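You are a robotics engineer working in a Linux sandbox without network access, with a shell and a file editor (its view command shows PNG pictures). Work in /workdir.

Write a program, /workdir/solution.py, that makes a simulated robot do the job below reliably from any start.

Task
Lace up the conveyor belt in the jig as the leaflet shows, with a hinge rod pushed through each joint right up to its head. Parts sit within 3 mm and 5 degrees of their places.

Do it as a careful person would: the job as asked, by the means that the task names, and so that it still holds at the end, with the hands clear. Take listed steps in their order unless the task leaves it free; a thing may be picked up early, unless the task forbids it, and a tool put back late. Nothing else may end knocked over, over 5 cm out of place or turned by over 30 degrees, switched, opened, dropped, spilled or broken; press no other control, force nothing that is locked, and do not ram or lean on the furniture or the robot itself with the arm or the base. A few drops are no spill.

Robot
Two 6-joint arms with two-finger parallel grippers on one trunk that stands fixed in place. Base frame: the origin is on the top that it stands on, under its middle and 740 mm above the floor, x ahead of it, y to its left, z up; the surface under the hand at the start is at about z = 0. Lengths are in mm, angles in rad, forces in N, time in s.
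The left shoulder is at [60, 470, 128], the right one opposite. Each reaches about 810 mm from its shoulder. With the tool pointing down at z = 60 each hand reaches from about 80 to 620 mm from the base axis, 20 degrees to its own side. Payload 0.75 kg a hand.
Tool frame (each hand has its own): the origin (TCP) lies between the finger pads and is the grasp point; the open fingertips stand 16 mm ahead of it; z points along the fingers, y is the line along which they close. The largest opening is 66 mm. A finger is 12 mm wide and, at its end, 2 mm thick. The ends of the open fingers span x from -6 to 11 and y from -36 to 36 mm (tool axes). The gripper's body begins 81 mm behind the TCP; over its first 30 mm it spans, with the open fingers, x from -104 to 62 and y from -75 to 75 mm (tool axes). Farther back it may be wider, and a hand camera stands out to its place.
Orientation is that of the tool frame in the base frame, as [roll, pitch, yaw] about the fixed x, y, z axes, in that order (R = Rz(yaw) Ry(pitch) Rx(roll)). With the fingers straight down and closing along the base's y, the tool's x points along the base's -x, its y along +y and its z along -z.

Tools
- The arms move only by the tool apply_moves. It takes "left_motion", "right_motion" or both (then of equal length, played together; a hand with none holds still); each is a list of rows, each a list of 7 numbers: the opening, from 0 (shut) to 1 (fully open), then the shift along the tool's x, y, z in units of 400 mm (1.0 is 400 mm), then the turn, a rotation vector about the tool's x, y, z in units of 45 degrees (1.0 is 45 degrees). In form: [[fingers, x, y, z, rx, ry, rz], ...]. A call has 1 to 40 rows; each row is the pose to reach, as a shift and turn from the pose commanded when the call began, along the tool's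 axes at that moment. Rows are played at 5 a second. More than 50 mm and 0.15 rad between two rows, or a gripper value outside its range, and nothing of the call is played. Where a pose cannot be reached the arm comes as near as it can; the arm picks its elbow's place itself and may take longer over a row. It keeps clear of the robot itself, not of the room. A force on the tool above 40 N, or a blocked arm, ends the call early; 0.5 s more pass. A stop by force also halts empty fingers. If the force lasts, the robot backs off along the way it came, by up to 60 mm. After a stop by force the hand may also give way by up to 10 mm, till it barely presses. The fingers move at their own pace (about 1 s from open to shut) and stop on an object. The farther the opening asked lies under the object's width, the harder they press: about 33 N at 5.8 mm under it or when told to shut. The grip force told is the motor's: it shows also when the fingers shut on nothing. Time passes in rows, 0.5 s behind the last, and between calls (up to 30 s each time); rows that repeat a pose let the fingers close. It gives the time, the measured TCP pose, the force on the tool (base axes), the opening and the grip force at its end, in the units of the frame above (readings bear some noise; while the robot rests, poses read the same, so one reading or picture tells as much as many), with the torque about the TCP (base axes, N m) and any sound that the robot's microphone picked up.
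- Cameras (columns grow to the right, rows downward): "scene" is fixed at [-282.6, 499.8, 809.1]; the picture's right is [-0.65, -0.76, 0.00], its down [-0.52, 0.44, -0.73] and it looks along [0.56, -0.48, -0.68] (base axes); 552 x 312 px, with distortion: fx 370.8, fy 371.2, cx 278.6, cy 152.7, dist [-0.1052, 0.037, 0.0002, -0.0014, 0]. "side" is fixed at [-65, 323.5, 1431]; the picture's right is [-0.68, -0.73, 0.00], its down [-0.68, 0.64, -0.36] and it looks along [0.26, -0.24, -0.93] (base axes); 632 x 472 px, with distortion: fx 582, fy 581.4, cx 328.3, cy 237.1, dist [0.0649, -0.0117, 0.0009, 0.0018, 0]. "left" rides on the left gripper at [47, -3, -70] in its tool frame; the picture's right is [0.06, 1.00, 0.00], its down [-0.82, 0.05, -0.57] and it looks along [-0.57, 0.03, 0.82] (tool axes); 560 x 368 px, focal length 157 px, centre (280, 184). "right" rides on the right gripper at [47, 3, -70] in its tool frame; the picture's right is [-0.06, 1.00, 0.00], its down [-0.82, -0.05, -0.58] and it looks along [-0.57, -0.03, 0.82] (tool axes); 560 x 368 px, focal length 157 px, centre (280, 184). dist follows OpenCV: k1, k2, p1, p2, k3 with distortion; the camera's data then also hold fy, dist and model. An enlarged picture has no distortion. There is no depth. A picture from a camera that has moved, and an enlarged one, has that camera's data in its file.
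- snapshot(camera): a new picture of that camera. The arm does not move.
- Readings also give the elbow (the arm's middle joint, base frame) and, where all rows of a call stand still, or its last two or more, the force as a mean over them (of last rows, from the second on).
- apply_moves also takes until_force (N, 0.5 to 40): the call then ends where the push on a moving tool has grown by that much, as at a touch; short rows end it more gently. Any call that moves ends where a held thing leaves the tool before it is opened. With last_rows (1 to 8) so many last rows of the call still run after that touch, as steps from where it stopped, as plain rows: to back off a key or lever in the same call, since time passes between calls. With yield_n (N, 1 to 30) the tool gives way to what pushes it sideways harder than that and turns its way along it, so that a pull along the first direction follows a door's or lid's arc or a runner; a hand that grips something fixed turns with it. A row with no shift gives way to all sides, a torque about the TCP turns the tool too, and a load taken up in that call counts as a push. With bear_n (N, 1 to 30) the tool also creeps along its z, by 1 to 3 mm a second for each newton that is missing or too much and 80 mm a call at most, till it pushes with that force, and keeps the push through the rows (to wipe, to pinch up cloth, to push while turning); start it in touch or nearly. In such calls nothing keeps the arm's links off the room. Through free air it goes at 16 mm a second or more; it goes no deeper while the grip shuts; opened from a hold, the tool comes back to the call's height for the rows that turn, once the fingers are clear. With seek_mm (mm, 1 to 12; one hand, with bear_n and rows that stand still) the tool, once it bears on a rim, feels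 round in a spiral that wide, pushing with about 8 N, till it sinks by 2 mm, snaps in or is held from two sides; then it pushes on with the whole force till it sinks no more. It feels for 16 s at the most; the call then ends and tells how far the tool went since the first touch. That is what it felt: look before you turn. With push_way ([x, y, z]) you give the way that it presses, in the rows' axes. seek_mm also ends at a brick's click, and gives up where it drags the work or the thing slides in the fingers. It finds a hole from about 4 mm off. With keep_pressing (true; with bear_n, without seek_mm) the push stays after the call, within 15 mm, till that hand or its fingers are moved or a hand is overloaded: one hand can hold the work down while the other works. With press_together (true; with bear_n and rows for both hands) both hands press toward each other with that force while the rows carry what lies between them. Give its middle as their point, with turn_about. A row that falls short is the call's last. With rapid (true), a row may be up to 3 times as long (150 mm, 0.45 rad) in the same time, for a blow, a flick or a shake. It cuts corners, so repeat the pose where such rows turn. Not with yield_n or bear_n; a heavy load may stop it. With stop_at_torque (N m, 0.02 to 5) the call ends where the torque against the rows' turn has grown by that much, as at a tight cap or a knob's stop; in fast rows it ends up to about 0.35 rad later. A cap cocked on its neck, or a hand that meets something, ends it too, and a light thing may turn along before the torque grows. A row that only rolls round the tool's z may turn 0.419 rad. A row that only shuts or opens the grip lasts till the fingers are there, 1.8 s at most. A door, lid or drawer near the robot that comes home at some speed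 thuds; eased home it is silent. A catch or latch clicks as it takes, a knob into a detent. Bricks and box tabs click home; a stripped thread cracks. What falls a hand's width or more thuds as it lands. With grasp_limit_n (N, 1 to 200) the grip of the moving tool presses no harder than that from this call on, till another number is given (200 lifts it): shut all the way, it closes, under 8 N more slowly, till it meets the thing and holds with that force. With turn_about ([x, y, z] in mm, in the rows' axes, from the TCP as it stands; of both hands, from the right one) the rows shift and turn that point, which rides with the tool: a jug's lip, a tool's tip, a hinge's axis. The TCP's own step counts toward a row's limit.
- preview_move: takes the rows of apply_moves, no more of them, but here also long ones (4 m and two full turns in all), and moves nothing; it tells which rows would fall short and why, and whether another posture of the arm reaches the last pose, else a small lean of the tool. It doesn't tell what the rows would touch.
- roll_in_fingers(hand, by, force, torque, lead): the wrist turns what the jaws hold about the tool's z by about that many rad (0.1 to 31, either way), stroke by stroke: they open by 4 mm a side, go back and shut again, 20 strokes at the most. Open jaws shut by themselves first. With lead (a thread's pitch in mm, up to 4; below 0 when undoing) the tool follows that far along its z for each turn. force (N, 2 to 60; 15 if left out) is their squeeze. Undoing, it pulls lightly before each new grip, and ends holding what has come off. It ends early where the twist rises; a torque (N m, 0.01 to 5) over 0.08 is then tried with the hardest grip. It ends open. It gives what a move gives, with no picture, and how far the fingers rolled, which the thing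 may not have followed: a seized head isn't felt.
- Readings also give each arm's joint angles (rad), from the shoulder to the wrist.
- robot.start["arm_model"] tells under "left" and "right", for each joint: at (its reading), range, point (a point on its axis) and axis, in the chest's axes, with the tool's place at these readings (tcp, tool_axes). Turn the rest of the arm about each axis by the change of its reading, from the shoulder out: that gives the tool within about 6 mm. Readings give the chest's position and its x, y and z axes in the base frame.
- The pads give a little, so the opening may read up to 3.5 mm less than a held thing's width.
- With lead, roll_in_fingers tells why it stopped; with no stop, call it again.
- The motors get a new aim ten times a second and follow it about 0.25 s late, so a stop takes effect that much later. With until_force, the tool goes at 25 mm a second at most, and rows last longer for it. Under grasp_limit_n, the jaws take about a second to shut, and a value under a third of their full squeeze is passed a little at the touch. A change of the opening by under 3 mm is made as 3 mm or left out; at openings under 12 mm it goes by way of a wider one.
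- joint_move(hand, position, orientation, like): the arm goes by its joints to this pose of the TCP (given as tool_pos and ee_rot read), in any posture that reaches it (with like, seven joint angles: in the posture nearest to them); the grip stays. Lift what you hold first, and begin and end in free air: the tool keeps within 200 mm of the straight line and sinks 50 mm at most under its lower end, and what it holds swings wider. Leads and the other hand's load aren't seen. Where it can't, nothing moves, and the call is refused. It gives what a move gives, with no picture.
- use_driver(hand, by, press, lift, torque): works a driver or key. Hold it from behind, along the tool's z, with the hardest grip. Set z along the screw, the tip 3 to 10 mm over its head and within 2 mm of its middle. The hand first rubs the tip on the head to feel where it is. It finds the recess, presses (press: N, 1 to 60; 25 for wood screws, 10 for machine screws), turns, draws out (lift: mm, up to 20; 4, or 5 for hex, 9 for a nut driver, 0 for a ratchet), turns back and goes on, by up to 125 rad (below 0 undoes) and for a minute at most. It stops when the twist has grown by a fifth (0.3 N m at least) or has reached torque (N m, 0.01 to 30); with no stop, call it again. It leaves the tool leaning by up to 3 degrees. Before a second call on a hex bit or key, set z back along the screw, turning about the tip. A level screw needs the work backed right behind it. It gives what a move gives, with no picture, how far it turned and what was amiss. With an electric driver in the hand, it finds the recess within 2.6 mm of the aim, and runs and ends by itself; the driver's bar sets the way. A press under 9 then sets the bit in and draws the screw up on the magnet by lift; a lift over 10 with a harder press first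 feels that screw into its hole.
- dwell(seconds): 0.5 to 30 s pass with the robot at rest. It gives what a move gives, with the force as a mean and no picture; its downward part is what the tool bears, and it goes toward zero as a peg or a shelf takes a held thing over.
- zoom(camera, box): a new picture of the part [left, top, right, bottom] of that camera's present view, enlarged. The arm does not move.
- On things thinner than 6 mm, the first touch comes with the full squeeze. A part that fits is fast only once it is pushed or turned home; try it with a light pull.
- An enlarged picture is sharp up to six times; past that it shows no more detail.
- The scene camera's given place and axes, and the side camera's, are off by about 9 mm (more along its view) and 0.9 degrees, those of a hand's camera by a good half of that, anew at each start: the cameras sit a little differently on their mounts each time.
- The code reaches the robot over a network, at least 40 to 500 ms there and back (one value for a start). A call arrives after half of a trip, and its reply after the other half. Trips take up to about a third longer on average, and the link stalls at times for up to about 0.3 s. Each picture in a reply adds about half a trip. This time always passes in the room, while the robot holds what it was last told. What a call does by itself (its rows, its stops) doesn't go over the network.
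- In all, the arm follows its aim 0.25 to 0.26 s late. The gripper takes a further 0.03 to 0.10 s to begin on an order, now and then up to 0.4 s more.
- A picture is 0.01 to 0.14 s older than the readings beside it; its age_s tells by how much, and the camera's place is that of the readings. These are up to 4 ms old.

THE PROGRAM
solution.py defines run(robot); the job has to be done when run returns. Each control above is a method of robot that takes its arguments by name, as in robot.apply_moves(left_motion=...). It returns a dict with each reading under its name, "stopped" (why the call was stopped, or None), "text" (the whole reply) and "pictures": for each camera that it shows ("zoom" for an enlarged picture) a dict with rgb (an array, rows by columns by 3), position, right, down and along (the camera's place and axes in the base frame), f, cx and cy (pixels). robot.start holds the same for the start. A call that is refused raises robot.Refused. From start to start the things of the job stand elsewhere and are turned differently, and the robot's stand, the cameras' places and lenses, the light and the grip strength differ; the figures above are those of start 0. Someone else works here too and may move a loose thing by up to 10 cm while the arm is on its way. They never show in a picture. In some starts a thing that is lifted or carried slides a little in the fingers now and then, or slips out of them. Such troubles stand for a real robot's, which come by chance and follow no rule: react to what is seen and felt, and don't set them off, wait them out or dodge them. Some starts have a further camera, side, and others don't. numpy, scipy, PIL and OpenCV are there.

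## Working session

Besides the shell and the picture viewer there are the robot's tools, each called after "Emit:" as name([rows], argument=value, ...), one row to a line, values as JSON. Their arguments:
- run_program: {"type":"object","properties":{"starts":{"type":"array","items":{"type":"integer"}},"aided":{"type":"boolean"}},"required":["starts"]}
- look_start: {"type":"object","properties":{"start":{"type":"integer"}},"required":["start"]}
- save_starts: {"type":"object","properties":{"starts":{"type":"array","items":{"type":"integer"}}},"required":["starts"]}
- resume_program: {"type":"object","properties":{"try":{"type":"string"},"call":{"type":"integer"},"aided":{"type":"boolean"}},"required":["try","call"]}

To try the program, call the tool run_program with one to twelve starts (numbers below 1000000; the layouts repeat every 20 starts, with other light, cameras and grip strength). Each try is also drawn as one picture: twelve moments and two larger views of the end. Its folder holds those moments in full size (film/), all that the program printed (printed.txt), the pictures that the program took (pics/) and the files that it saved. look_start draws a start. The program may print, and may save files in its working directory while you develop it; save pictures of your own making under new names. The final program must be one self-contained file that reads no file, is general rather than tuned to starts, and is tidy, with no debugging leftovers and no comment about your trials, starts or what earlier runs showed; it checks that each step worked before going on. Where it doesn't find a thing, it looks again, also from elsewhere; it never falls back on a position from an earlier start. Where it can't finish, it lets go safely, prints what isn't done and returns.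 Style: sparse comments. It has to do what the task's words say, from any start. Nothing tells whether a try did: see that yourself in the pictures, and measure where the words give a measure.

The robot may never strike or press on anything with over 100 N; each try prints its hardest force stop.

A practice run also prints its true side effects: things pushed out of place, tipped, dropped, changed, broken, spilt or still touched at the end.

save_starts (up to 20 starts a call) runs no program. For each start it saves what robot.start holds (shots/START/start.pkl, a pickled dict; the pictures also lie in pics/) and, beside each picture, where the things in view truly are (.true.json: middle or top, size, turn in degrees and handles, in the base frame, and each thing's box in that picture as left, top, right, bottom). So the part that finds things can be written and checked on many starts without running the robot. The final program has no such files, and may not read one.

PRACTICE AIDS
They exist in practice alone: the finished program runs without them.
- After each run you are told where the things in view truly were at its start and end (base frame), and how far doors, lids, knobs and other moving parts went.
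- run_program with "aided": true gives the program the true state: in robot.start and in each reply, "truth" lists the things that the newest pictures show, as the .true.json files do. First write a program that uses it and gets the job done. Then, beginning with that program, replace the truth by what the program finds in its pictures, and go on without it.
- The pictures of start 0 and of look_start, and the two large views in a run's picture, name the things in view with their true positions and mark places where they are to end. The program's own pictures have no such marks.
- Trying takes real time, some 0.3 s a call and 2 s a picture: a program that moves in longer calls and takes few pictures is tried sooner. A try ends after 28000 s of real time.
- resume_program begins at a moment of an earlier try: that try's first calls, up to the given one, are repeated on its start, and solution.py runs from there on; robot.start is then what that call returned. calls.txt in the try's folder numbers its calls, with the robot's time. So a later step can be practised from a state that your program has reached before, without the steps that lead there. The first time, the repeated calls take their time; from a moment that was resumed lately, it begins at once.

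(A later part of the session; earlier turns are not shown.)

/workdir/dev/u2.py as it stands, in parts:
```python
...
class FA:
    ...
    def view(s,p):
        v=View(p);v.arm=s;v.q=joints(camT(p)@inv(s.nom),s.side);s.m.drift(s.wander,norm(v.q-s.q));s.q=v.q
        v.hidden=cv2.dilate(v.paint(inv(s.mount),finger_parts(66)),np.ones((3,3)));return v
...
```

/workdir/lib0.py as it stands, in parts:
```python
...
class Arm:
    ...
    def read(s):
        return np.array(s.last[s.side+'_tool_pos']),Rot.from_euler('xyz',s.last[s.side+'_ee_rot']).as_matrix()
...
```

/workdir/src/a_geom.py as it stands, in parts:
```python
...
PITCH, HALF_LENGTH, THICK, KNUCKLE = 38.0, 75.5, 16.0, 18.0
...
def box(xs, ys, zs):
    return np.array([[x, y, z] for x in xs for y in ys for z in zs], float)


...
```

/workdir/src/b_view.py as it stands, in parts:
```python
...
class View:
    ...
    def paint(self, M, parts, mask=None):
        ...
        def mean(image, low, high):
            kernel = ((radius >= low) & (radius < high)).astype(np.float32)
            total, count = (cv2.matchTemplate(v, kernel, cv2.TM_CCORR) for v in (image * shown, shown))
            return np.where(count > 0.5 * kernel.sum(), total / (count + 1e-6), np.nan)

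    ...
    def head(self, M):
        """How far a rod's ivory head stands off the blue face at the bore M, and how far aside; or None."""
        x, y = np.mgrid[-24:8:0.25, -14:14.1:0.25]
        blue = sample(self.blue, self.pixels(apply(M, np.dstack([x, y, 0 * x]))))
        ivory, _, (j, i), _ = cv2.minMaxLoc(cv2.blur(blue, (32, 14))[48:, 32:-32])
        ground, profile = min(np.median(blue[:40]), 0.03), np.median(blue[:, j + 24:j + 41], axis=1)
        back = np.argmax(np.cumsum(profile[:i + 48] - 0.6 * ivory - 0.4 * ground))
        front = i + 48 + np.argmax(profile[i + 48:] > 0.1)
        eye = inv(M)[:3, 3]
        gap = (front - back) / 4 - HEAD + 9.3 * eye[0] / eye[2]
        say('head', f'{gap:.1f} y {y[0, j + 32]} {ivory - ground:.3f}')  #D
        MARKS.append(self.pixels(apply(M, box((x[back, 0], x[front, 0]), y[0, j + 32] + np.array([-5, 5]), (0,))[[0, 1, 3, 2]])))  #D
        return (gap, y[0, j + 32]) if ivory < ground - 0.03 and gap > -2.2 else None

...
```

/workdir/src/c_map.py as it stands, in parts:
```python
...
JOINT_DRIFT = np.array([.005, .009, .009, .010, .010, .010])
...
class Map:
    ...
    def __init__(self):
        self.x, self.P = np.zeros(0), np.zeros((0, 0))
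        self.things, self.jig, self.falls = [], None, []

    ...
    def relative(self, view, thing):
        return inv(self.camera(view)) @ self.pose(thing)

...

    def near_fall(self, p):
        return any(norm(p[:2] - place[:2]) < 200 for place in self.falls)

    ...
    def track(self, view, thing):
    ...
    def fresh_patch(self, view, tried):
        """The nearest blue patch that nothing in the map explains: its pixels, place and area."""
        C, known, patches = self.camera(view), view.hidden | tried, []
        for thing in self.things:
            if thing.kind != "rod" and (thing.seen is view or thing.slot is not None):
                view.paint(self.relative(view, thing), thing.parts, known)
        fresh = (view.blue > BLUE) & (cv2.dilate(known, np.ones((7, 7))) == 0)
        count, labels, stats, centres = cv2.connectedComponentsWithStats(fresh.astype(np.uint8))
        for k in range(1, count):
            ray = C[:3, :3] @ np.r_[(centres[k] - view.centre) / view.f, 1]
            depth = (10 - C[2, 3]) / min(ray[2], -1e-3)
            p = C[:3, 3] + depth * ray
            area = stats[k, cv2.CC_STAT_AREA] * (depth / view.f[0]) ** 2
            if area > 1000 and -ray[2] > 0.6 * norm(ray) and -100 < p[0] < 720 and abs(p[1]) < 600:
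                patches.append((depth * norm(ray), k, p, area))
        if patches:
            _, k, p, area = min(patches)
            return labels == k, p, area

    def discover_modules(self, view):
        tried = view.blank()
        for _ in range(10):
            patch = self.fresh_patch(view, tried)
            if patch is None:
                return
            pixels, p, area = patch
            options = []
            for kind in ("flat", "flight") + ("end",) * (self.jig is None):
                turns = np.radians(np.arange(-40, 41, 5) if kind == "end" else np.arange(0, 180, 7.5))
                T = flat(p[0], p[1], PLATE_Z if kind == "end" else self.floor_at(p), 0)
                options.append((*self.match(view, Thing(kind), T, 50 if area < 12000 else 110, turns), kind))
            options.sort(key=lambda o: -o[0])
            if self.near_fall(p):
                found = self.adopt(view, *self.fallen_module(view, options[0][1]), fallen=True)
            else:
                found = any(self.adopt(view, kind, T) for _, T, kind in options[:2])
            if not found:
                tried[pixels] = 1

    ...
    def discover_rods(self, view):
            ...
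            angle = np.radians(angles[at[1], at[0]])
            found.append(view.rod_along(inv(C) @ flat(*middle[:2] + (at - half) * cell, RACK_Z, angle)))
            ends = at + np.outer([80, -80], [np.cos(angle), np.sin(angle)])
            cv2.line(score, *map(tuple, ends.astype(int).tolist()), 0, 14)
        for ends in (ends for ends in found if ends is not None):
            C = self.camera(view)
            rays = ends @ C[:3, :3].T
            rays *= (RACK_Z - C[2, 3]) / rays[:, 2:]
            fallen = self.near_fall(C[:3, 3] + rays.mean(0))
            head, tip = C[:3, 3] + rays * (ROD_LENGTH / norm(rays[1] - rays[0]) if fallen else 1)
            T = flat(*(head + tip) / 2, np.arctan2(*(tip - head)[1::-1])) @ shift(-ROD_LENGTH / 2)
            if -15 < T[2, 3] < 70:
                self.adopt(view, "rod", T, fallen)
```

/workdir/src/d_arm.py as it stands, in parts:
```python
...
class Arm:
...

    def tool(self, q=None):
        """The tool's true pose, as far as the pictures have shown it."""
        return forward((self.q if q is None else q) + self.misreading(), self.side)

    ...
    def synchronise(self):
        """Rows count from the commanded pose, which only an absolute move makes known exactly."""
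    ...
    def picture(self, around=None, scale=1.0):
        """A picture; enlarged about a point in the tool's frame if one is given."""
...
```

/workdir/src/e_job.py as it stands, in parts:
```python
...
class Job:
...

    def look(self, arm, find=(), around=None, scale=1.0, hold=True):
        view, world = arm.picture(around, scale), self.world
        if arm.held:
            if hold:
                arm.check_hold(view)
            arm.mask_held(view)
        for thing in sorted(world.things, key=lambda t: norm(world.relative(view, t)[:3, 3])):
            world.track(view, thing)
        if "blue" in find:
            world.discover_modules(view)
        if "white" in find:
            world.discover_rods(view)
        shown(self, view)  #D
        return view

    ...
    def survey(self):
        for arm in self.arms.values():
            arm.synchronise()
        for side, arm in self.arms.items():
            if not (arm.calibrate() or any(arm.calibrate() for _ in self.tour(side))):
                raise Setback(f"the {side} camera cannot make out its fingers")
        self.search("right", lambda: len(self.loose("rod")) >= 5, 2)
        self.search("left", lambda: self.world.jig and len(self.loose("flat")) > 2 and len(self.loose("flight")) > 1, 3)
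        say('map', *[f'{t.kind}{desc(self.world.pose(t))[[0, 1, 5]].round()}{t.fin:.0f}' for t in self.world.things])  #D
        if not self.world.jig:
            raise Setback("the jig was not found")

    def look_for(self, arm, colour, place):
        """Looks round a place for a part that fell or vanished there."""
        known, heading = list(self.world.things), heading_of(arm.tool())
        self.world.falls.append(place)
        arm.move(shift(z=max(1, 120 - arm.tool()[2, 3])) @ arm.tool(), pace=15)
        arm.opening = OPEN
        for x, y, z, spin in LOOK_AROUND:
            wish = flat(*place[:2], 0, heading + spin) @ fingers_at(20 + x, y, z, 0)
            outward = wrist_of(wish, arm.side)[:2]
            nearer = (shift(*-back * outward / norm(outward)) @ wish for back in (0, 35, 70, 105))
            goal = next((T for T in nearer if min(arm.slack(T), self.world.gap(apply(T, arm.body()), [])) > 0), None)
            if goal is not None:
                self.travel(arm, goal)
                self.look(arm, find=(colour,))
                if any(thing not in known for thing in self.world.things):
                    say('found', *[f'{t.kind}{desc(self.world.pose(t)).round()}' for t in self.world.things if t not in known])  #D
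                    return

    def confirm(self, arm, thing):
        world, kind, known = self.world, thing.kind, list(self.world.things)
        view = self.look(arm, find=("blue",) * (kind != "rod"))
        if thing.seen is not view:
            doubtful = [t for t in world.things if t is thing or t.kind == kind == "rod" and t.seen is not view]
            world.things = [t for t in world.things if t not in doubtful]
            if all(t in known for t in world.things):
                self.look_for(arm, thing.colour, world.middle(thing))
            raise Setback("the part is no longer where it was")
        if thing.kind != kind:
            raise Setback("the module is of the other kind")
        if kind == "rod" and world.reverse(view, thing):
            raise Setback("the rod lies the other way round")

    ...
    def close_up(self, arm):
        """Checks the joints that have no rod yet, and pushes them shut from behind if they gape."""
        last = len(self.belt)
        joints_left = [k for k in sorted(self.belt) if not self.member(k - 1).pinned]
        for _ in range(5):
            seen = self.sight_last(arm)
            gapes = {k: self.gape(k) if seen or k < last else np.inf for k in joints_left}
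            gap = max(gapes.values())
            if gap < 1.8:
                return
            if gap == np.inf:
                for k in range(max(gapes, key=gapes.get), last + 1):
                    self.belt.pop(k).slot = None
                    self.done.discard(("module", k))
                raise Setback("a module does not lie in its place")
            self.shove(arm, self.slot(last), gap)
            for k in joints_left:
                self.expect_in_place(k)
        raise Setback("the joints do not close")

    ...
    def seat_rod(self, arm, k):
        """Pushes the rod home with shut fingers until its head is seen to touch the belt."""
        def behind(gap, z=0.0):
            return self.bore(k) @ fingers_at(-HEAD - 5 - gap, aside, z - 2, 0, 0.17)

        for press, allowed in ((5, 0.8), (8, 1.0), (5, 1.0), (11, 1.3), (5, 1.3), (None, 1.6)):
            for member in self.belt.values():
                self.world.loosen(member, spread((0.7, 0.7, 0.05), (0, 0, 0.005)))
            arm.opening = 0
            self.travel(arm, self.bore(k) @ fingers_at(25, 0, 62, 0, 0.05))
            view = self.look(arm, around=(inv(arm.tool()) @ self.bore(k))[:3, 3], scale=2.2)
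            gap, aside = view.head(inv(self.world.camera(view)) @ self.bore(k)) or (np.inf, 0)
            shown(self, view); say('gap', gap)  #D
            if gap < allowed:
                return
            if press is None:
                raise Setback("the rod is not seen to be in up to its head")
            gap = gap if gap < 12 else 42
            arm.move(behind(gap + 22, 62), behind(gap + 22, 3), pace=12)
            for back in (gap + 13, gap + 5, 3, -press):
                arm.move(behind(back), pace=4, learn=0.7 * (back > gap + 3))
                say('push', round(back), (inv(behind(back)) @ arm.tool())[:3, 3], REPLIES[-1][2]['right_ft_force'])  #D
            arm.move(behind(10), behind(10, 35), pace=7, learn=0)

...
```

```bash
cd /workdir; sed -n 446,512p runs/040_start130/log.txt | grep -v "fallen" | cut -c1-240; sed -n 460,582p runs/040_start143/log.txt | grep -v "   fallen" | cut -c1-240 | grep -v ^route | head -70; cat src/z_debug.py
```

```text
SETBACK advance (7,) the part slipped out of the hand 
route [27.9]
  [117] call 367 l flight*:0.91/166/s0.0
found flight[346. 358.   2.  -1.  -1.  -5.]
route [16.]
  [118] call 370 l flight4:0.92/111/s1.7 flat3:1.00/26/s0.3
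joint 3 [1.  0.2 0.5]
joint 4 [ 0.4  0.1 -0.3]
route [14.5]
  [119] call 373 l flight:0.90/71/s0.9
route [40.8]
  [120] call 375 l flight:0.96/81/s0.9 flight4:0.97/28/s1.2 flat*:0.12/4/s1.0 flight*:0.09/4/s0.9
route [27.2]
  [121] call 377 l flight4:0.99/37/s0.4 flight:1.00/71/s1.2 flight*:0.14/12/s0.5 flat*:0.13/12/s0.5 flat*:0.07/8/s0.9 flight*:0.06/8/s0.9
route [0.2]
  [122] call 380 l flight:0.97/120/s0.9
route [0.3]
  [123] call 383 l flight:0.78/81/s0.9 flight1:1.00/13/s0.8
route [9.9]
  [124] call 385 l flight:0.73/61/s0.6 flight*:0.73/61/s0.6
grip left [345. 360.   0.  -0.  -0.  -6.] [-28.5, 0] cost 22
route [8.8]
  [125] call 387 l flat:0.87/223/s0.9
route [3.6]
  [126] call 389 l flat:0.84/208/s1.1
route [4.2]
  [127] call 391 l flat:0.88/230/s0.8
  [128] call 393 l flat:0.86/280/s0.7
  [129] call 396 l flat:0.86/305/s0.8
pick err [ 0.1  0.8 -0. ] [345.5 359.7  -0.1  -0.4  -0.2  -5.6]
width 17.5
hold 0.87 n 326 [-1.5 -0.8 -0.2  0.2  0.1  0.2] w 17.5
  [130] call 399 l
route [-11.5 -10.4 -11.4 -11.4 -11.5 -12.7 -12.7 -13.9 -13.5 -13.5]
hold 0.81 n 302 [ 0.   0.1 -0.1  0.  -0.2 -0. ] w 17.5
  [131] call 402 l flight4:0.78/39/s0.4
hover [-29.8  -3.2  23.4   0.8  -0.3  -0. ]
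hold 0.77 n 272 [-0.   0.   0.1 -0.1  0.1  0. ] w 17.5
  [132] call 404 l
hold 0.77 n 274 [-0. -0. -0.  0.  0.  0.] w 17.5
  [133] call 406 l
seen [-26.3  -0.3   1.    0.2  -0.   -0.2]
slide 2.0 [-11.1   0.9  -0.   -0.3   0.3  -0.2]
slide on [-6.1  1.1  1.2 -0.2  0.4 -0.3]
slide home [-0.8  0.9  1.6 -0.3  0.3 -0.3]
route [20.6]
  [134] call 413 l flight4:1.00/22/s0.3 flat5:0.90/88/s0.9
joint 3 [1.  0.2 0.5]
joint 4 [ 0.1  0.1 -0.3]
joint 5 [-0.  -0.1 -0.2]
route [-4.7 -3.9  6.4]
rod [ 365. -516.   25.    0.   -0.  107.] 0.0 cost 7
route [22.1]
  [135] call 417 r rod:1.00/83/s0.4 rod:1.00/75/s1.1
way 1.00/83 0.83/74
  [136] call 419 r rod:1.00/90/s0.3 rod:0.93/61/s1.0
way 1.00/89 0.81/78
found flight[96. 48.  2. -1. -2. -2.]
SETBACK advance (7,) the part is no longer where it was 
  [117] call 366 l flight4:0.85/12/s0.5
  [118] call 368 l flat*:0.38/9/s0.6 flight*:0.27/7/s0.6
  [119] call 370 l flight4:1.00/32/s0.6 flight:0.50/12/s5.4 flight*:0.50/13/s5.6 rod:0.92/49/s0.6 rod:0.86/23/s0.7 flat*:0.21/11/s0.8 flight*:0.21/11/s0.8 flat*:0.16/10/s0.4 flight*:0.27/18/s0.7
  [120] call 373 l flight1:0.94/14/s0.6 flat*:0.09/7/s0.9 flight*:0.08/7/s1.0
  [121] call 376 l flight1:1.00/10/s0.4 flight:0.80/12/s0.3 flat*:0.55/15/s0.9 flight*:0.55/15/s0.9
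  [122] call 378 l flat*:0.14/5/s1.6 flight*:0.13/6/s1.6
  [123] call 380 l flight4:0.99/31/s0.3 flight:0.90/12/s0.4
  [124] call 382 l
  [125] call 384 r rod:0.99/38/s0.7 rod:0.99/39/s0.1 rod:0.97/39/s0.3 flat*:0.13/5/s0.3 flight*:0.16/8/s0.2
  [126] call 386 r rod:0.98/63/s0.7 rod:0.98/65/s0.7 rod:0.99/55/s1.1 flight4:1.00/22/s1.0 flat*:0.52/8/s0.4 flight*:0.41/7/s0.9
  [127] call 388 r rod:1.00/48/s0.4 rod:1.00/49/s0.4 rod:1.00/51/s0.6 flight4:1.00/19/s0.5 flat*:0.07/6/s0.6 flight*:0.13/10/s0.6 rod*:0.07/4/s0.7
  [128] call 390 r rod:0.98/57/s0.7 rod:0.98/61/s1.1 rod:0.86/57/s0.6 flight4:0.91/9/s1.1 flat*:0.08/5/s0.7 flight*:0.06/4/s0.2 flat*:0.27/13/s0.7 flight*:0.07/3/s1.9 flat*:0.34/9/s0.5 flight*:0.07/4/s0.6 rod*:0.55/19/s0.5 rod*:0.37/28/s0.1
  [129] call 392 r rod:1.00/79/s0.6 rod:0.96/73/s1.0 rod:0.82/58/s1.4 flat*:0.09/10/s0.4 flight*:0.18/21/s0.5 flat*:0.10/12/s0.9 flight*:0.03/3/s0.3
  [130] call 394 r rod:1.00/59/s1.0 rod:1.00/59/s0.3 rod:1.00/58/s0.5 flight4:0.99/19/s0.5 flight:0.74/24/s0.7 flight*:0.76/24/s0.7 rod*:0.91/38/s0.4
  [131] call 396 r rod:0.96/36/s0.7 rod:0.99/37/s0.5 rod:0.05/2/s1.4 rod*:0.06/2/s0.8 rod*:0.36/28/s0.3
SETBACK advance (7,) no flat module was found 
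  [132] call 398 l flight4:0.89/13/s0.7
  [133] call 400 l rod:0.31/14/s1.9 rod*:0.17/8/s0.8 flat*:0.35/8/s0.6 flight*:0.21/5/s0.7
  [134] call 402 l rod:0.02/1/s0.6 rod*:0.02/1/s0.1 flight4:1.00/32/s0.6 flight:0.26/9/s0.8 rod:0.92/47/s0.6 rod:0.83/22/s0.6 flat*:0.23/13/s0.5 flight*:0.23/13/s0.5 flat*:0.12/8/s0.4 flight*:0.28/19/s0.8
  [135] call 405 l flight1:0.93/13/s0.6 flat*:0.06/5/s0.9 flight*:0.09/8/s1.0
  [136] call 408 l flight1:1.00/9/s0.3 flight:0.91/12/s0.4 rod:0.02/1/s1.0 rod*:0.20/13/s0.7 flat*:0.51/14/s0.7 flight*:0.51/14/s0.7
  [137] call 410 l rod:0.38/6/s1.2 rod*:0.12/2/s1.3 flat*:0.15/6/s1.6 flight*:0.14/7/s1.6
  [138] call 412 l flight4:0.93/29/s0.3 flight:0.81/12/s0.4 rod:0.44/21/s2.2 rod*:0.23/11/s0.6
  [139] call 414 l
  [140] call 416 r rod:1.00/38/s0.5 rod:0.97/38/s0.4 rod:0.99/39/s0.1 rod:0.95/29/s5.5 rod*:0.95/28/s5.5 flat*:0.12/4/s0.3 flight*:0.15/7/s0.2
  [141] call 418 r rod:0.98/63/s0.9 rod:0.98/65/s0.7 rod:1.00/57/s0.2 rod:0.75/29/s3.3 rod*:0.77/30/s3.3 flight4:0.97/20/s2.6 flat*:0.40/6/s0.2 flight*:0.40/7/s1.2
  [142] call 420 r rod:1.00/48/s0.2 rod:1.00/49/s0.2 rod:1.00/50/s0.5 rod:0.95/20/s1.5 flight4:1.00/18/s1.5 flat*:0.08/6/s0.5 flight*:0.12/9/s0.5
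  [143] call 422 r rod:0.97/57/s0.8 rod:0.97/60/s1.0 rod:0.88/59/s0.7 rod:0.80/10/s0.5 flight4:1.00/9/s1.1 flat*:0.07/4/s0.3 flight*:0.06/4/s0.4 flat*:0.29/15/s0.6 flight*:0.08/4/s0.7 flat*:0.29/7/s0.7 flight*:0.09/5/s1.0 rod*:0.49/18/s0.2
  [144] call 424 r rod:0.82/23/s1.7 rod:0.97/77/s1.2 rod:0.96/73/s1.1 rod:0.84/61/s1.4 flat*:0.09/10/s0.4 flight*:0.17/22/s0.4 flat*:0.08/9/s0.6 flight*:0.07/9/s0.7 rod*:0.03/1/s0.1
  [145] call 426 r rod:1.00/59/s1.0 rod:1.00/59/s0.4 rod:1.00/58/s0.2 rod:0.97/35/s0.6 flight4:1.00/17/s0.8 flight:0.68/18/s0.2 flight*:0.67/18/s0.3
  [146] call 428 r rod:0.96/36/s0.6 rod:0.99/36/s0.2 rod:0.93/30/s3.9 flat*:0.09/3/s1.1 flight*:0.09/5/s0.8
SETBACK advance (7,) no flat module was found 
  [147] call 430 l flight4:0.93/13/s0.6
  [148] call 432 l rod:0.43/10/s0.9 rod*:0.43/10/s0.9 flat*:0.38/9/s0.6 flight*:0.26/7/s0.5
  [149] call 434 l rod:0.99/48/s2.8 flight4:1.00/32/s4.0 flight:0.23/7/s1.1 flight*:0.04/1/s0.3 rod:0.86/42/s1.1 rod:0.79/18/s1.1 flat*:0.31/14/s0.5 flight*:0.31/14/s0.5 flat*:0.17/11/s0.3 flight*:0.30/19/s0.7
  [150] call 437 l flight1:1.00/15/s0.6 rod:0.05/1/s0.1 rod*:0.05/1/s0.1 flat*:0.04/3/s0.7 flight*:0.07/6/s0.6
  [151] call 440 l flight1:1.00/10/s0.3 flight:0.83/12/s0.5 rod:0.42/16/s2.3 rod*:0.42/16/s2.3 flat*:0.41/12/s0.5 flight*:0.41/12/s0.5
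  [152] call 442 l flat*:0.14/5/s1.6 flight*:0.14/7/s1.6
  [153] call 444 l flight4:0.97/29/s0.2 flight:0.83/13/s0.7 rod:0.31/8/s1.6 rod*:0.31/8/s1.6
  [154] call 446 l
  [155] call 448 r rod:0.99/38/s0.3 rod:1.00/39/s0.2 rod:0.99/39/s0.3 rod:0.92/26/s0.5 flat*:0.11/4/s0.3 flight*:0.18/9/s0.3 rod*:0.26/15/s0.2
  [156] call 450 r rod:0.98/63/s0.6 rod:0.99/65/s0.7 rod:0.97/55/s0.8 rod:0.84/30/s0.3 flight4:1.00/21/s0.9 flat*:0.53/9/s0.9 flight*:0.43/7/s1.2
  [157] call 452 r rod:1.00/49/s0.3 rod:1.00/48/s0.3 rod:1.00/50/s0.3 rod:0.95/20/s0.4 flight4:1.00/19/s0.5 flat*:0.10/7/s0.6 flight*:0.16/12/s0.7 rod*:0.05/3/s1.1
  [158] call 454 r rod:1.00/59/s0.8 rod:0.94/58/s0.6 rod:0.85/57/s0.2 rod:0.74/7/s1.1 rod*:0.74/7/s1.1 flight4:1.00/10/s1.0 flat*:0.04/3/s0.9 flight*:0.04/3/s0.7 flat*:0.28/14/s0.6 flight*:0.03/2/s1.0 flat*:0.28/7/s0.4 flight*:0.08/4/s1.0 r
  [159] call 456 r rod:0.82/23/s0.6 rod:1.00/78/s0.8 rod:1.00/75/s1.0 rod:0.89/63/s1.5 flat*:0.09/10/s0.5 flight*:0.17/21/s0.4 flat*:0.05/6/s0.4 flight*:0.04/5/s1.1
  [160] call 458 r rod:1.00/59/s0.6 rod:1.00/58/s0.3 rod:1.00/58/s0.3 rod:0.91/31/s0.2 flight4:0.99/18/s0.2 flight:0.66/18/s0.2 flight*:0.66/18/s0.2
grip left [96. 48.  1. -1. -2. -2.] [9.5, 0] cost 17


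import pickle, traceback, os, warnings
warnings.simplefilter('ignore')
np.set_printoptions(suppress=True, linewidth=200, precision=1)
LOG, SHOTS, FITS, LINES, REPLIES, MARKS = [], [], [], [], [], []
SAVE = True
def say(*a):
    LINES.append(' '.join(str(x) for x in a))
def desc(T): return np.r_[T[:3,3],Rotation.from_matrix(T[:3,:3]).as_euler('xyz',degrees=True)].round(2)
_measure = Map.measure
def measure(self, view, thing, start=None):
    fit = _measure(self, view, thing, start); FITS.append((view, fit))
    view.__dict__.setdefault('notes', []).append(f"{thing.kind}{thing.slot if thing.slot is not None else ''}{'*' if start is not None else ''}:{fit.share:.2f}/{fit.count:.0f}" + (f"/s{fit.surprise:.1f}" if fit.share else ''))
    return fit
Map.measure = measure
def shown(job, view):
    n = len(SHOTS); im = SHOTS[-1][1]['rgb'][..., ::-1].copy()
    if not hasattr(view, 'told'): say(f'  [{n}] call {len(REPLIES) - 1}', view.arm.side[0], *[x for x in getattr(view, 'notes', []) if '0.00/0' not in x])
    view.told = True
    for m in MARKS: cv2.polylines(im, [np.round(m * 16).astype(np.int32)], True, (0, 255, 255), 1, cv2.LINE_AA, 4)
    MARKS.clear()
    for v, f in FITS:
        if v is view and f.share:
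            for u, g in zip(v.pixels(apply(f.M, f.points)), f.good):
                cv2.circle(im, tuple(np.round(u * 16).astype(int).tolist()), 8, (0, 255, 0) if g else (0, 0, 255), -1, cv2.LINE_AA, 4)
    cv2.putText(im, str(n), (5, 360), 0, .7, (0, 255, 255), 2)
    if SAVE: cv2.imwrite(f'v{n:03d}.jpg', im, [cv2.IMWRITE_JPEG_QUALITY, 92])
    FITS[:] = [x for x in FITS if x[0] is view]
    if len(SHOTS) > 1: SHOTS[-2] = None
class Tap:
    def __init__(s, robot): s.r = robot; s.start = robot.start; s.Refused = robot.Refused; REPLIES.append(('start', {}, robot.start))
    def __getattr__(s, name):
        def call(**kw):
            r = getattr(s.r, name)(**kw); REPLIES.append((name, kw, r))
            if name == 'apply_moves' and (r['stopped'] or 'short' in r['text']): say('STOP', len(REPLIES) - 1, r['stopped'], r['text'][:300])
            return r
        return call
_run = run
def run(robot):
    try: _run(Tap(robot))
    except Exception: say(traceback.format_exc()); print('EXC', traceback.format_exc()[-300:])
    finally:
        open('log.txt', 'w').write('\n'.join(LINES) + '\n'); pickle.dump((REPLIES, LOG), open('rec.pkl', 'wb'))
```

```bash
cd /workdir; sed -n 548,612p runs/040_start130/log.txt | grep -v "fallen" | cut -c1-240 | grep -E "call|^rod"; sed -n 1,30p runs/040_start130/log.txt | grep -E "call|^map" | cut -c1-300
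```

```text
  [144] call 455 r flat3:1.00/15/s0.2 flat2:0.92/10/s0.7 flight4:0.95/16/s0.5 flight1:0.91/9/s0.7 flat5:1.00/13/s0.3
rod [ 399. -506.   25.    0.   -0.  107.] 0.0 cost 6
  [145] call 457 r rod:0.99/86/s0.4
  [146] call 459 r rod:1.00/89/s0.4
  [147] call 462 r rod:1.00/92/s0.2 flight1:0.98/15/s1.1
  [148] call 466 r flight4:1.00/15/s0.3 flat3:1.00/15/s0.5 flat5:0.96/59/s0.5 end0:1.00/11/s0.6
  [149] call 468 r
  [150] call 470 r
  [151] call 474 r
  [152] call 478 r
  [153] call 487 r flight4:1.00/16/s0.1 flat3:0.82/11/s0.4 flat5:0.97/59/s0.7 flat2:0.90/8/s0.1
  [154] call 495 r flight4:1.00/16/s0.2 flat3:1.00/11/s0.7 flat5:0.97/60/s0.3 flat2:0.92/10/s0.5
  [155] call 497 r flat*:0.06/3/s0.6 flight*:0.13/7/s0.8 flat*:0.41/16/s0.9 flight*:0.14/5/s1.8 flat*:0.39/16/s0.9 flight*:0.08/3/s0.4 rod*:0.98/70/s0.2 rod*:0.92/27/s0.4
rod [ 298. -537.   25.   -0.   -0.  106.] 0.0 cost 3
  [156] call 499 r rod:1.00/82/s0.5 rod:1.00/25/s0.6
  [157] call 501 r rod:0.99/89/s0.3 rod:0.93/27/s0.7
  [158] call 504 r rod:0.95/87/s0.6 rod:0.94/30/s0.2
  [159] call 508 r rod:0.64/69/s1.3 rod*:0.70/75/s4.3 flat5:0.96/60/s3.0 flight4:1.00/20/s0.9 end0:0.91/9/s0.1
  [3] call 7 r end*:0.25/5/s0.3 flat*:0.16/5/s1.5 end*:0.53/7/s0.5 flat*:0.08/3/s0.6 rod*:0.99/61/s0.1 rod*:0.99/62/s0.1 rod*:0.98/63/s0.1
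  [4] call 9 r rod:1.00/34/s0.3 rod:1.00/25/s0.7 rod:0.99/13/s0.7 end*:0.17/4/s0.8 flat*:0.15/7/s0.7 end*:0.90/24/s0.5 flat*:0.27/9/s0.7 flight*:0.33/11/s0.4 flat*:1.00/29/s0.3 flat*:1.00/25/s0.3
  [5] call 11 r rod:1.00/68/s0.4 rod:1.00/63/s0.3 rod:1.00/58/s0.2 end0:1.00/16/s0.6 flat*:0.16/8/s0.1 flight*:0.22/8/s2.1 flat*:0.06/5/s0.5 flight*:0.05/5/s2.1 rod*:0.41/29/s0.6
  [6] call 13 r rod:0.96/80/s0.8 rod:1.00/68/s0.2 rod:1.00/37/s0.3 flat*:0.29/9/s0.7 flight*:0.29/8/s0.8 flat*:0.08/4/s0.4 flight*:0.08/6/s1.8
  [7] call 15 r end0:0.92/39/s0.5 flat:1.00/33/s0.5 flat:1.00/21/s0.6 flight*:0.11/15/s0.9 flat*:0.13/16/s1.0 flat*:0.17/11/s1.6 flight*:0.17/11/s1.6 flat*:0.16/13/s0.4 flight*:0.12/12/s1.3
  [8] call 17 r end0:0.82/18/s0.3 rod:1.00/37/s0.5 rod:1.00/45/s0.1 rod:1.00/54/s0.1 flat*:0.33/7/s0.2 flight*:0.22/4/s1.2 flat*:0.51/10/s0.6 flight*:0.46/10/s0.5 flat*:0.22/5/s0.5
  [9] call 19 r rod:1.00/63/s0.2 rod:0.98/63/s0.4 rod:0.98/46/s0.2 end0:1.00/15/s0.8 rod*:0.91/65/s0.2
  [10] call 21 l flat:0.91/35/s0.8 flat:0.91/34/s1.7 flight*:0.96/61/s1.8 flight*:0.87/37/s0.4
  [11] call 23 l flight:0.92/77/s1.7 flight:0.94/107/s4.5 flat:0.94/67/s1.4 flat:0.94/49/s2.1 end0:0.95/13/s0.6 flat*:0.11/4/s0.9 flight*:0.10/4/s0.7
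  [12] call 25 l end0:0.89/23/s0.5 flight:0.92/118/s2.0 flat:0.92/44/s1.6 flat:0.87/33/s0.9 flight:0.98/114/s1.4 flat*:0.11/10/s0.4 flight*:0.13/11/s0.2 flat*:0.07/8/s0.8 flight*:0.07/8/s0.8 flat*:0.87/33/s0.4
map rod[ 398. -503.  107.]0 rod[ 364. -513.  107.]0 rod[ 331. -523.  107.]0 end[305. -45.  -1.]0 flat[262. 159.  -2.]-22 flat[183. 145.  -4.]-60 rod[ 263. -544.  107.]0 flight[353. 328. 109.]60 flight[344. 180.   0.]46 flat[ 37. 125. 110.]-60
  [13] call 29 l flight:0.95/203/s0.8
  [14] call 31 l flight:0.85/270/s0.9
  [15] call 34 l flight:0.74/325/s0.6 flight*:0.82/363/s1.0
```

```bash
cd /workdir; cat src/a_geom.py; cat e13.py; cat e9.py; cat exp.py build.py sm.sh
```

```text
"""Laces a modular conveyor belt in its jig, guided by the two hand cameras.

Lengths are in mm. A module's frame has x across it, y along its hinges and z up from its underside.
The jig's frame is that of the clamped belt end. A rod's frame has x from its head's back to its tip.
"""
from functools import lru_cache, partial
from itertools import product
from types import SimpleNamespace

import cv2
import numpy as np
from numpy.linalg import inv, norm, solve
from scipy import ndimage
from scipy.spatial.transform import Rotation

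LEAFLET = [("module", 1), ("rod", 1), ("module", 2), ("rod", 2), ("module", 3), ("module", 4), ("module", 5),
           ("rod", 3), ("rod", 4), ("rod", 5)]
FLIGHT_SLOTS = (1, 4)

PITCH, HALF_LENGTH, THICK, KNUCKLE = 38.0, 75.5, 16.0, 18.0
PLATE_Z, RACK_Z = 28.0, 25.0
ROD_LENGTH, HEAD, ROD_GRIP_AT = 155.0, 5.0, 15.5
FINGER_X, FINGER_Z, OPEN = 2.9, 16.0, 66.0
SIDES = {"left": 1, "right": -1}


# ---------------------------------------------------------------- geometry

def pose(p=(0, 0, 0), r=(0, 0, 0)):
    T = np.eye(4)
    T[:3, :3] = cv2.Rodrigues(np.array(r, float))[0]
    T[:3, 3] = p
    return T


def step(x):
    return pose(x[:3], x[3:])


def twist(T):
    return np.r_[T[:3, 3], Rotation.from_matrix(T[:3, :3]).as_rotvec()]


def shift(x=0.0, y=0.0, z=0.0):
    T = np.eye(4)
    T[:3, 3] = x, y, z
    return T


def turn(axis, angle):
    i, j = (axis + 1) % 3, (axis + 2) % 3
    T = np.eye(4)
    T[i, i] = T[j, j] = np.cos(angle)
    T[j, i] = np.sin(angle)
    T[i, j] = -T[j, i]
    return T


def flat(x, y, z, yaw):
    return shift(x, y, z) @ turn(2, yaw)


def yaw_of(T):
    return np.arctan2(T[1, 0], T[0, 0])


def heading_of(T):
    return np.arctan2(-T[0, 1], T[1, 1])


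def wrap(angle):
    return (angle + np.pi) % (2 * np.pi) - np.pi


def apply(T, points):
    return np.asarray(points, float) @ T[:3, :3].T + T[:3, 3]


def spread(*groups):
    """Covariance from standard deviations: three of position, three of rotation."""
    return np.diag(np.concatenate([np.broadcast_to(g, 3) for g in groups]) ** 2.0)


def fingers_at(x, y, z, heading, lean=0.0):
    """Tool pose with the fingertips' middle at x, y, z. The camera trails the heading; lean tips the wrist back."""
    return flat(x, y, z, heading) @ turn(1, np.pi - lean) @ shift(-FINGER_X, 0, -FINGER_Z)


def forward(q, side):
    return (shift(60, 470 * SIDES[side], 128) @ turn(2, q[0]) @ turn(1, q[1]) @ shift(59.55, 0, 300)
            @ turn(1, q[2] - np.pi / 2) @ shift(300) @ turn(0, q[3]) @ turn(1, q[4]) @ turn(0, q[5])
            @ shift(199.7) @ turn(1, np.pi / 2))


def wrist_of(T, side):
    return T[:3, 3] - 199.7 * T[:3, 2] - [60, 470 * SIDES[side], 128]


def joints(T, side):
    w, upper, bend = wrist_of(T, side), np.hypot(59.55, 300), np.arctan2(59.55, 300)
    elbow = np.arccos(np.clip((w @ w - upper ** 2 - 300 ** 2) / (600 * upper), -1, 1))
    swing = np.arctan2(w[1], w[0])
    shoulder = np.arctan2(norm(w[:2]), w[2]) - np.arctan2(300 * np.sin(elbow), upper + 300 * np.cos(elbow)) - bend
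    W = (turn(2, swing) @ turn(1, shoulder + elbow + bend - np.pi / 2)).T @ T @ turn(1, -np.pi / 2)
    return np.array([swing, shoulder, elbow + bend, np.arctan2(W[1, 0], -W[2, 0]),
                     np.arccos(np.clip(W[0, 0], -1, 1)), np.arctan2(W[0, 1], W[0, 2])])


# ---------------------------------------------------------------- shapes, as lists of convex parts

def box(xs, ys, zs):
    return np.array([[x, y, z] for x in xs for y in ys for z in zs], float)


def lattice(*spans, gap=13.0):
    return box(*(np.linspace(a, b, int((b - a) / gap + 1.99)) for a, b in spans))


def module_parts():
    arc = np.linspace(-np.pi / 2, np.pi / 2, 9)
    profile = np.vstack([np.c_[PITCH / 2 + 8 * np.cos(arc), 8 + 8 * np.sin(arc)], [[9, THICK], [9, 0]]])
    knuckle = np.array([[x, y, z] for y in (-KNUCKLE / 2, KNUCKLE / 2) for x, z in profile])
    knuckles = [(knuckle + [0, 66.5 - PITCH * k, 0]) * [s, s, 1] for s in (-1, 1) for k in range(4)]
    return [box((-10.5, 10.5), (-HALF_LENGTH, HALF_LENGTH), (0, THICK))] + knuckles


def barrel(*rings):
    around = np.linspace(0, 2 * np.pi, 16, endpoint=False)
    return np.array([[x, r * np.cos(a), r * np.sin(a)] for x, r in rings for a in around])


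def finger_parts(width):
    blade = [[7.8, -.2, 16], [7.8, 2.1, 16], [-1.9, -.2, 16], [-1.9, 2.1, 16], [12.2, 11, -5], [14, 20, -22],
             [-24, 6, -45], [-24, 30, -45]]
    base = [[15, 14, -26], [15, 150, -26], [-24, 6, -45], [-30, 8, -85], [-30, 150, -85]]
    rail = box((11, 12), (-75, 75), (-85, -72))
    return [(np.array(part) + [0, width / 2, 0]) * [1, s, 1] for part in (blade, base) for s in (1, -1)] + [rail]


@lru_cache
def hand_points(opening):
    z = np.arange(16, -75, -10.0)

    def along(values):
        return np.interp(-z, (-16, 5, 22, 45, 74), values)

    fingers = [np.c_[along(x), s * (opening / 2 + along(y)), z] for s in (1, -1)
               for x in ((-2, -10, -16, -24, -28), (8, 12, 14, 18, 28)) for y in ((0, 0, 3, 6, 6), (2, 11, 20, 30, 42))]
    return np.vstack(fingers + [PALM])


def post_gap(points, middle, stack):
    """Least distance from points to a stack of upright cylinders, each given by its radius and top."""
    radius, top = np.transpose(stack)
    out, above = norm(points[:, :2] - middle, axis=1)[:, None] - radius, points[:, 2:] - top
    return np.min(np.hypot(np.maximum(out, 0), np.maximum(above, 0)) + np.minimum(np.maximum(out, above), 0))


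def box_gap(points, low, high):
    """Least distance from points to a box; below zero inside it."""
    gap = np.maximum(low - points, points - high)
    return np.min(norm(np.maximum(gap, 0), axis=1) + np.minimum(gap.max(1), 0))


def body_gap(points):
    """Least distance from points to the robot's mast and to the arms' feet."""
    return min(post_gap(points, (0, 0), ((58, 33), (30, 102), (12, 999))),
               *(post_gap(points, (60, 470 * s), ((107, 85), (72, 102), (30, 999))) for s in (1, -1)))


PALM = np.vstack([lattice((-25, 25), (-75, 75), (-81, -81)), lattice((-104, -40), (-23, 23), (-111, -81), gap=16),
                  lattice((38, 62), (-23, 23), (-81, -62), gap=20), box((-35, 35), (-35, 35), (-200, -130))])
FIN = np.vstack([box((-2.5, 2.5), (-57.5, 57.5), (15, 50)), box((-1, 1), (-57.5, 57.5), (52,))])
CLAMP = box((0, 52), (-72, 72), (15.5, 21))
FENCE = [box((x, x + 58), (76.5, 88.5), (-6, 15)) for x in range(-237, 50, 58)]
PLATE = [box((x, x + 58), (-82, 80), (-6, 1.5)) for x in range(-237, 50, 58)]
SHAPES = {"flat": module_parts(), "flight": module_parts() + [FIN], "end": module_parts()[:5],
          "rod": [barrel((0, 4.3), (0.7, 5), (HEAD, 5)), barrel((HEAD, 3), (ROD_LENGTH - 7, 3), (ROD_LENGTH, 1))]}
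SLAB = lattice((-27, 27), (-HALF_LENGTH, HALF_LENGTH), (0, THICK), gap=16)
HULLS = {"flat": [SLAB], "flight": [SLAB, lattice((-2.5, 2.5), (-57.5, 57.5), (52, 52))], "end": [SLAB],
         "rod": [lattice((0, ROD_LENGTH), (-4, 4), (-4, 4))]}
HALF_TURN = turn(2, np.pi)
END_FOR_END = shift(ROD_LENGTH) @ HALF_TURN
BORE = flat(-PITCH / 2, -HALF_LENGTH, THICK / 2, np.pi / 2)  # the mouth of a module's free hinge, with x along it
# drop injection: PLAN = {(what, k): row budget}
import random
_grasp, _play = Arm.grasp, Arm.play
STATE = dict(count={}, budget=None)
def make_plan(robot):
    rnd = random.Random(int(abs(robot.start['left_tool_pos'][0] * 1000 + robot.start['right_tool_pos'][1] * 77)) + SEED)
    return {('blue', n): rnd.randint(5, 26) for n in (1, 3, 4, 6, 8, 9, 11)}
SEED = 5
def grasp(self, thing, T, low, high):
    _grasp(self, thing, T, low, high)
    n = STATE['count'][thing.colour] = STATE['count'].get(thing.colour, 0) + 1
    STATE['budget'] = STATE['plan'].get((thing.colour, n))
def play(self, commands):
    b = STATE['budget']
    if self.held and b is not None:
        if b < len(commands):
            STATE['budget'] = None
            if b: _play(self, commands[:b])
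            say('DROP', self.held.kind, desc(self.tool() @ self.hold).round())
            self.note(self.robot.apply_moves(**{self.side + '_motion': [[0.45, 0, 0, 0, 0, 0, 0]] * 2}))
            self.width, self.opening = 0.0, 30
            if self.dropped(): raise Setback('the part slipped out of the hand')
            say('not dropped'); return _play(self, commands[b:])
        STATE['budget'] = b - len(commands)
    _play(self, commands)
Arm.grasp, Arm.play = grasp, play
_run0 = _run
def _run(robot):
    STATE['plan'] = make_plan(robot); say('PLAN', STATE['plan']); _run0(robot)
# drop injection: PLAN = {(what, k): row budget}
import random
_grasp, _play = Arm.grasp, Arm.play
STATE = dict(count={}, budget=None)
def make_plan(robot):
    rnd = random.Random(int(abs(robot.start['left_tool_pos'][0] * 1000 + robot.start['right_tool_pos'][1] * 77)) + SEED)
    return {('white', rnd.randint(1, 2)): rnd.randint(4, 22), ('white', rnd.randint(4, 5)): rnd.randint(4, 40)}
SEED = 0
def grasp(self, thing, T, low, high):
    _grasp(self, thing, T, low, high)
    n = STATE['count'][thing.colour] = STATE['count'].get(thing.colour, 0) + 1
    STATE['budget'] = STATE['plan'].get((thing.colour, n))
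def play(self, commands):
    b = STATE['budget']
    if self.held and b is not None:
        if b < len(commands):
            STATE['budget'] = None
            if b: _play(self, commands[:b])
            say('DROP', self.held.kind, desc(self.tool() @ self.hold).round())
            self.note(self.robot.apply_moves(**{self.side + '_motion': [[0.45, 0, 0, 0, 0, 0, 0]] * 2}))
            self.width, self.opening = 0.0, 30
            if self.dropped(): raise Setback('the part slipped out of the hand')
            say('not dropped'); return _play(self, commands[b:])
        STATE['budget'] = b - len(commands)
    _play(self, commands)
Arm.grasp, Arm.play = grasp, play
_run0 = _run
def _run(robot):
    STATE['plan'] = make_plan(robot); say('PLAN', STATE['plan']); _run0(robot)
import sys,glob
s=''.join(open(f).read() for f in sorted(glob.glob('/workdir/src/[a-z]_*.py')))
s+='\n'+open(sys.argv[1]).read()
open('/workdir/solution.py','w').write(s);compile(s,'solution.py','exec')
import glob,sys,re
final='final' in sys.argv
s=''.join(open(f).read() for f in sorted(glob.glob('/workdir/src/[a-%s]_*.py'%('y' if final else 'z'))))
if final: s=''.join(l for l in s.splitlines(True) if not l.rstrip().endswith('#D'))
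open('/workdir/solution.py','w').write(s);compile(s,'solution.py','exec');print(len(s.splitlines()),'lines')
#!/bin/bash
# summary of runs: sm.sh 019
for d in /workdir/runs/$1_start*; do echo "== $(basename $d): $(tail -1 $d/printed.txt | cut -c1-100)"; grep -E "^(SETBACK|REVERSED|REAIM|DROP|STOP|found|aside|Trace|[A-Za-z]*Error)" $d/log.txt | grep -v "slipped out" | cut -c1-100 | uniq -c | head -${2:-16}
echo "   slides:$(grep -E '^(seen|slide [-0-9])' $d/log.txt | awk '/^seen/{printf " "; next} {printf "|"}') joints: $(grep -c '^joint' $d/log.txt) sticks: $(awk '/^in /&&$5<$2-5{printf "%s ",$2}' $d/log.txt) gaps: $(grep '^gap' $d/log.txt | awk '{if($2>12)printf "L ";else printf "%.1f ", $2}') $(grep ^stretch $d/log.txt | cut -c1-14)"; done
```

```bash
cd /workdir; cp -r src src_bak8; python - <<'E'
import re
def sub(f,a,b):
    s=open(f).read(); assert s.count(a)==1,(f,a,s.count(a)); open(f,'w').write(s.replace(a,b))
m='src/c_map.py'; j='src/e_job.py'; g='src/a_geom.py'; v='src/b_view.py'; d='src/d_arm.py'
sub(m,'self.things, self.jig, self.falls = [], None, []','self.things, self.jig, self.falls = [], None, {"blue": [], "white": []}')
sub(m,'''    def near_fall(self, p):
        return any(norm(p[:2] - place[:2]) < 200 for place in self.falls)''','''    def near_fall(self, colour, p):
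        return any(norm(p[:2] - place[:2]) < 200 for place in self.falls[colour])''')
sub(m,'if self.near_fall(p):','if self.near_fall("blue", p):')
sub(m,'self.near_fall(C[:3, 3] + rays.mean(0))','self.near_fall("white", C[:3, 3] + rays.mean(0))')
sub(m,'''                view.paint(self.relative(view, thing), thing.parts, known)
        free =''','''                view.paint(self.relative(view, thing), thing.parts, known)
            elif thing.slot:
                view.paint(self.relative(view, thing), [VERGE], known)
        free =''')
sub(g,'''SHAPES = {''','''VERGE = box((-27, 27), (-82, -HALF_LENGTH), (0,))  # the bright strip of plate beside a module, easily taken for a rod
SHAPES = {''')
sub(j,'self.world.falls.append(place)','self.world.falls[colour].append(place)')
sub(j,'''    def look(self, arm, find=(), around=None, scale=1.0, hold=True):
''','''    def look(self, arm, find=(), around=None, scale=1.0, hold=True, wanted=None):
        """Brings the map up to date from a new picture. A fallen rod is too unsure to serve as a landmark."""
''')
sub(j,'''            world.track(view, thing)
''','''            if thing is wanted or "white" in find or not (thing.kind == "rod" and thing.fallen):
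                world.track(view, thing)
''')
sub(j,'view = self.look(arm, find=("blue",) * (kind != "rod"))','view = self.look(arm, find=("blue",) * (kind != "rod"), wanted=thing)')
sub(j,'''            arm.synchronise()
            arm.failures += 1
''','''            arm.synchronise()
            arm.doubt()
            arm.failures += 1
''')
sub(j,'''            gap = gap if gap < 12 else 42
''','''            if gap == np.inf:
                arm.doubt()
            gap = gap if gap < 12 else 42
''')
sub(d,'''    def tool(self, q=None):''','''    def doubt(self):
        """Lets the next pictures overrule what is believed of the joints' errors."""
        self.world.P[self.wander, self.wander] += JOINT_DRIFT ** 2

    def tool(self, q=None):''')
sub(v,'''        return (gap, y[0, j + 32]) if ivory < ground - 0.03 and gap > -2.2 else None''','''        return (gap, aside) if ivory < ground - 0.03 and gap > -2.2 and abs(aside) < 5.7 else None''')
sub(v,'''        eye = inv(M)[:3, 3]
        gap =''','''        eye, aside = inv(M)[:3, 3], y[0, j + 32]
        gap =''')
E
grep -n "doubtful" src/e_job.py; cat runs/03[5-9]_start*/log.txt | awk '/^head/{a=$4<0?-$4:$4; h[int(a)]++} END{for(k in h)print k,h[k]}' | sort -n
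```

```text
148:            doubtful = [t for t in world.things if t is thing or t.kind == kind == "rod" and t.seen is not view]
149:            world.things = [t for t in world.things if t not in doubtful]
0 255
1 102
2 12
3 1
4 1
```

```bash
cd /workdir; cat > e14.py <<'E'
E
sed -e "s/return {('blue', n): rnd.randint(5, 26) for n in (1, 3, 4, 6, 8, 9, 11)}/plan = {('blue', n): rnd.randint(5, 26) for n in (1, 3, 4, 6, 8, 9, 11)}; return plan if abs(robot.start['left_tool_pos'][0] * 10) % 2 < 5 and not RODS else {('blue', rnd.randint(2, 5)): rnd.randint(8, 26), ('white', rnd.randint(1, 2)): rnd.randint(10, 26), ('white', rnd.randint(4, 5)): rnd.randint(10, 40)}/" e13.py > e14.py; echo "RODS = True" >> e14.py; python exp.py e13.py
```

```text
(no output)
```

Emit:
run_program(starts=[143,130])

```text
start 143: the program ran to its end; ended at 901 s after 532 calls; force stops 0; side effects: none; picture: runs/041_start143/film.png
truly, at the start (base frame, mm): flight module middle [350.0, 436.0, 26.0], turned -27.0 degrees; hinge rod middle [219.0, -227.0, 25.0], turned 11.0 degrees; flat belt module middle [176.0, -65.0, 8.0], turned 179.0 degrees; hinge rod middle [255.0, -219.0, 25.0], turned -169.0 degrees; flat belt module middle [319.0, 283.0, 8.0], turned -68.0 degrees; hinge rod middle [289.0, -213.0, 25.0], turned -169.0 degrees; flight module middle [508.0, 324.0, 26.0], turned -173.0 degrees; hinge rod middle [324.0, -206.0, 25.0], turned -169.0 degrees; flat belt module middle [41.0, 224.0, 8.0], turned -173.0 degrees; hinge rod middle [358.0, -199.0, 25.0], turned -169.0 degrees; rod rack middle [289.0, -213.0, 13.0], turned -79.0 degrees; probe chart middle [534.0, -805.0, 133.0], turned -90.0 degrees
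truly, at the end (base frame, mm): flight module middle [205.0, 56.0, 54.0], turned 90.0 degrees; hinge rod middle [224.0, 53.0, 35.0], turned 0.0 degrees; flat belt module middle [243.0, 56.0, 36.0], turned -90.0 degrees; hinge rod middle [261.0, 53.0, 35.0], turned -180.0 degrees; flat belt module middle [167.0, 56.0, 36.0], turned -90.0 degrees; hinge rod middle [186.0, 53.0, 35.0], turned 180.0 degrees; flight module middle [318.0, 56.0, 54.0], turned -90.0 degrees; hinge rod middle [336.0, 52.0, 36.0], turned -180.0 degrees; flat belt module middle [280.0, 56.0, 36.0], turned 90.0 degrees; hinge rod middle [299.0, 53.0, 35.0], turned 180.0 degrees; rod rack middle [288.0, -214.0, 13.0], turned -79.0 degrees
Setback: the part slipped out of the hand
Setback: the module is of the other kind
Setback: the part is no longer where it was
Setback: the part slipped out of the hand
Setback: the part slipped out of the hand
Setback: the part slipped out of the hand
Setback: the part slipped out of the hand
Setback: the module is of the other kind
Setback: the part slipped out of the hand
Setback: the part slipped out of the hand
The belt is laced.

start 130: the program ran to its end; ended at 899 s after 555 calls; force stops 0; side effects: none; picture: runs/041_start130/film.png
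truly, at the start (base frame, mm): flight module middle [347.0, 328.0, 26.0], turned 20.0 degrees; hinge rod middle [247.0, -470.0, 25.0], turned 18.0 degrees; flat belt module middle [38.0, 119.0, 8.0], turned -158.0 degrees; hinge rod middle [282.0, -459.0, 25.0], turned -162.0 degrees; flat belt module middle [181.0, 142.0, 8.0], turned -92.0 degrees; hinge rod middle [315.0, -448.0, 25.0], turned -162.0 degrees; flight module middle [341.0, 180.0, 26.0], turned -89.0 degrees; hinge rod middle [348.0, -438.0, 25.0], turned -162.0 degrees; flat belt module middle [260.0, 157.0, 8.0], turned -91.0 degrees; hinge rod middle [382.0, -427.0, 25.0], turned -162.0 degrees; rod rack middle [315.0, -449.0, 13.0], turned -72.0 degrees; leaflet middle [489.0, -75.0, 133.0], turned -90.0 degrees
truly, at the end (base frame, mm): flight module middle [268.0, -44.0, 54.0], turned -90.0 degrees; hinge rod middle [286.0, -48.0, 36.0], turned 0.0 degrees; flat belt module middle [230.0, -44.0, 36.0], turned -90.0 degrees; hinge rod middle [248.0, -48.0, 35.0], turned 180.0 degrees; flat belt module middle [117.0, -44.0, 36.0], turned -90.0 degrees; hinge rod middle [211.0, -47.0, 35.0], turned 180.0 degrees; flight module middle [155.0, -44.0, 54.0], turned 90.0 degrees; hinge rod middle [174.0, -47.0, 35.0], turned 180.0 degrees; flat belt module middle [192.0, -44.0, 36.0], turned 90.0 degrees; hinge rod middle [136.0, -47.0, 35.0], turned 179.0 degrees; rod rack middle [313.0, -449.0, 13.0], turned -73.0 degrees; leaflet middle [489.0, -75.0, 133.0], turned -90.0 degrees; family tray lid middle [205.0, 745.0, 14.0], turned 0.0 degrees
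Setback: the part slipped out of the hand
Setback: the part slipped out of the hand
Setback: the module is of the other kind
Setback: the part slipped out of the hand
Setback: the part slipped out of the hand
Setback: the module is of the other kind
Setback: the part slipped out of the hand
Setback: the part slipped out of the hand
Setback: the part slipped out of the hand
The belt is laced.
```

```bash
cd /workdir; grep -h -E "^head" runs/041_start*/log.txt | awk '{printf "%s/%s ", $2,$4}'; echo; python exp.py e14.py
```

```text
18.0/0.25 -0.0/0.5 18.2/-1.25 -0.0/-0.5 19.1/-1.75 -0.0/-0.25 18.3/-1.5 -0.0/-0.25 18.2/0.0 -0.1/0.75 -0.2/0.0 0.5/-1.0 1.7/0.25 -0.0/0.75 0.0/1.0 -0.2/-0.75 18.2/-1.25 -0.1/-0.25 18.4/-1.75 0.1/0.0 19.6/-1.75 0.0/-0.25 18.3/-0.5 0.1/0.5 18.0/0.0 -0.2/0.5 0.1/0.0 -0.1/0.0 -0.1/0.75 -0.2/0.5 -0.2/0.25 
```

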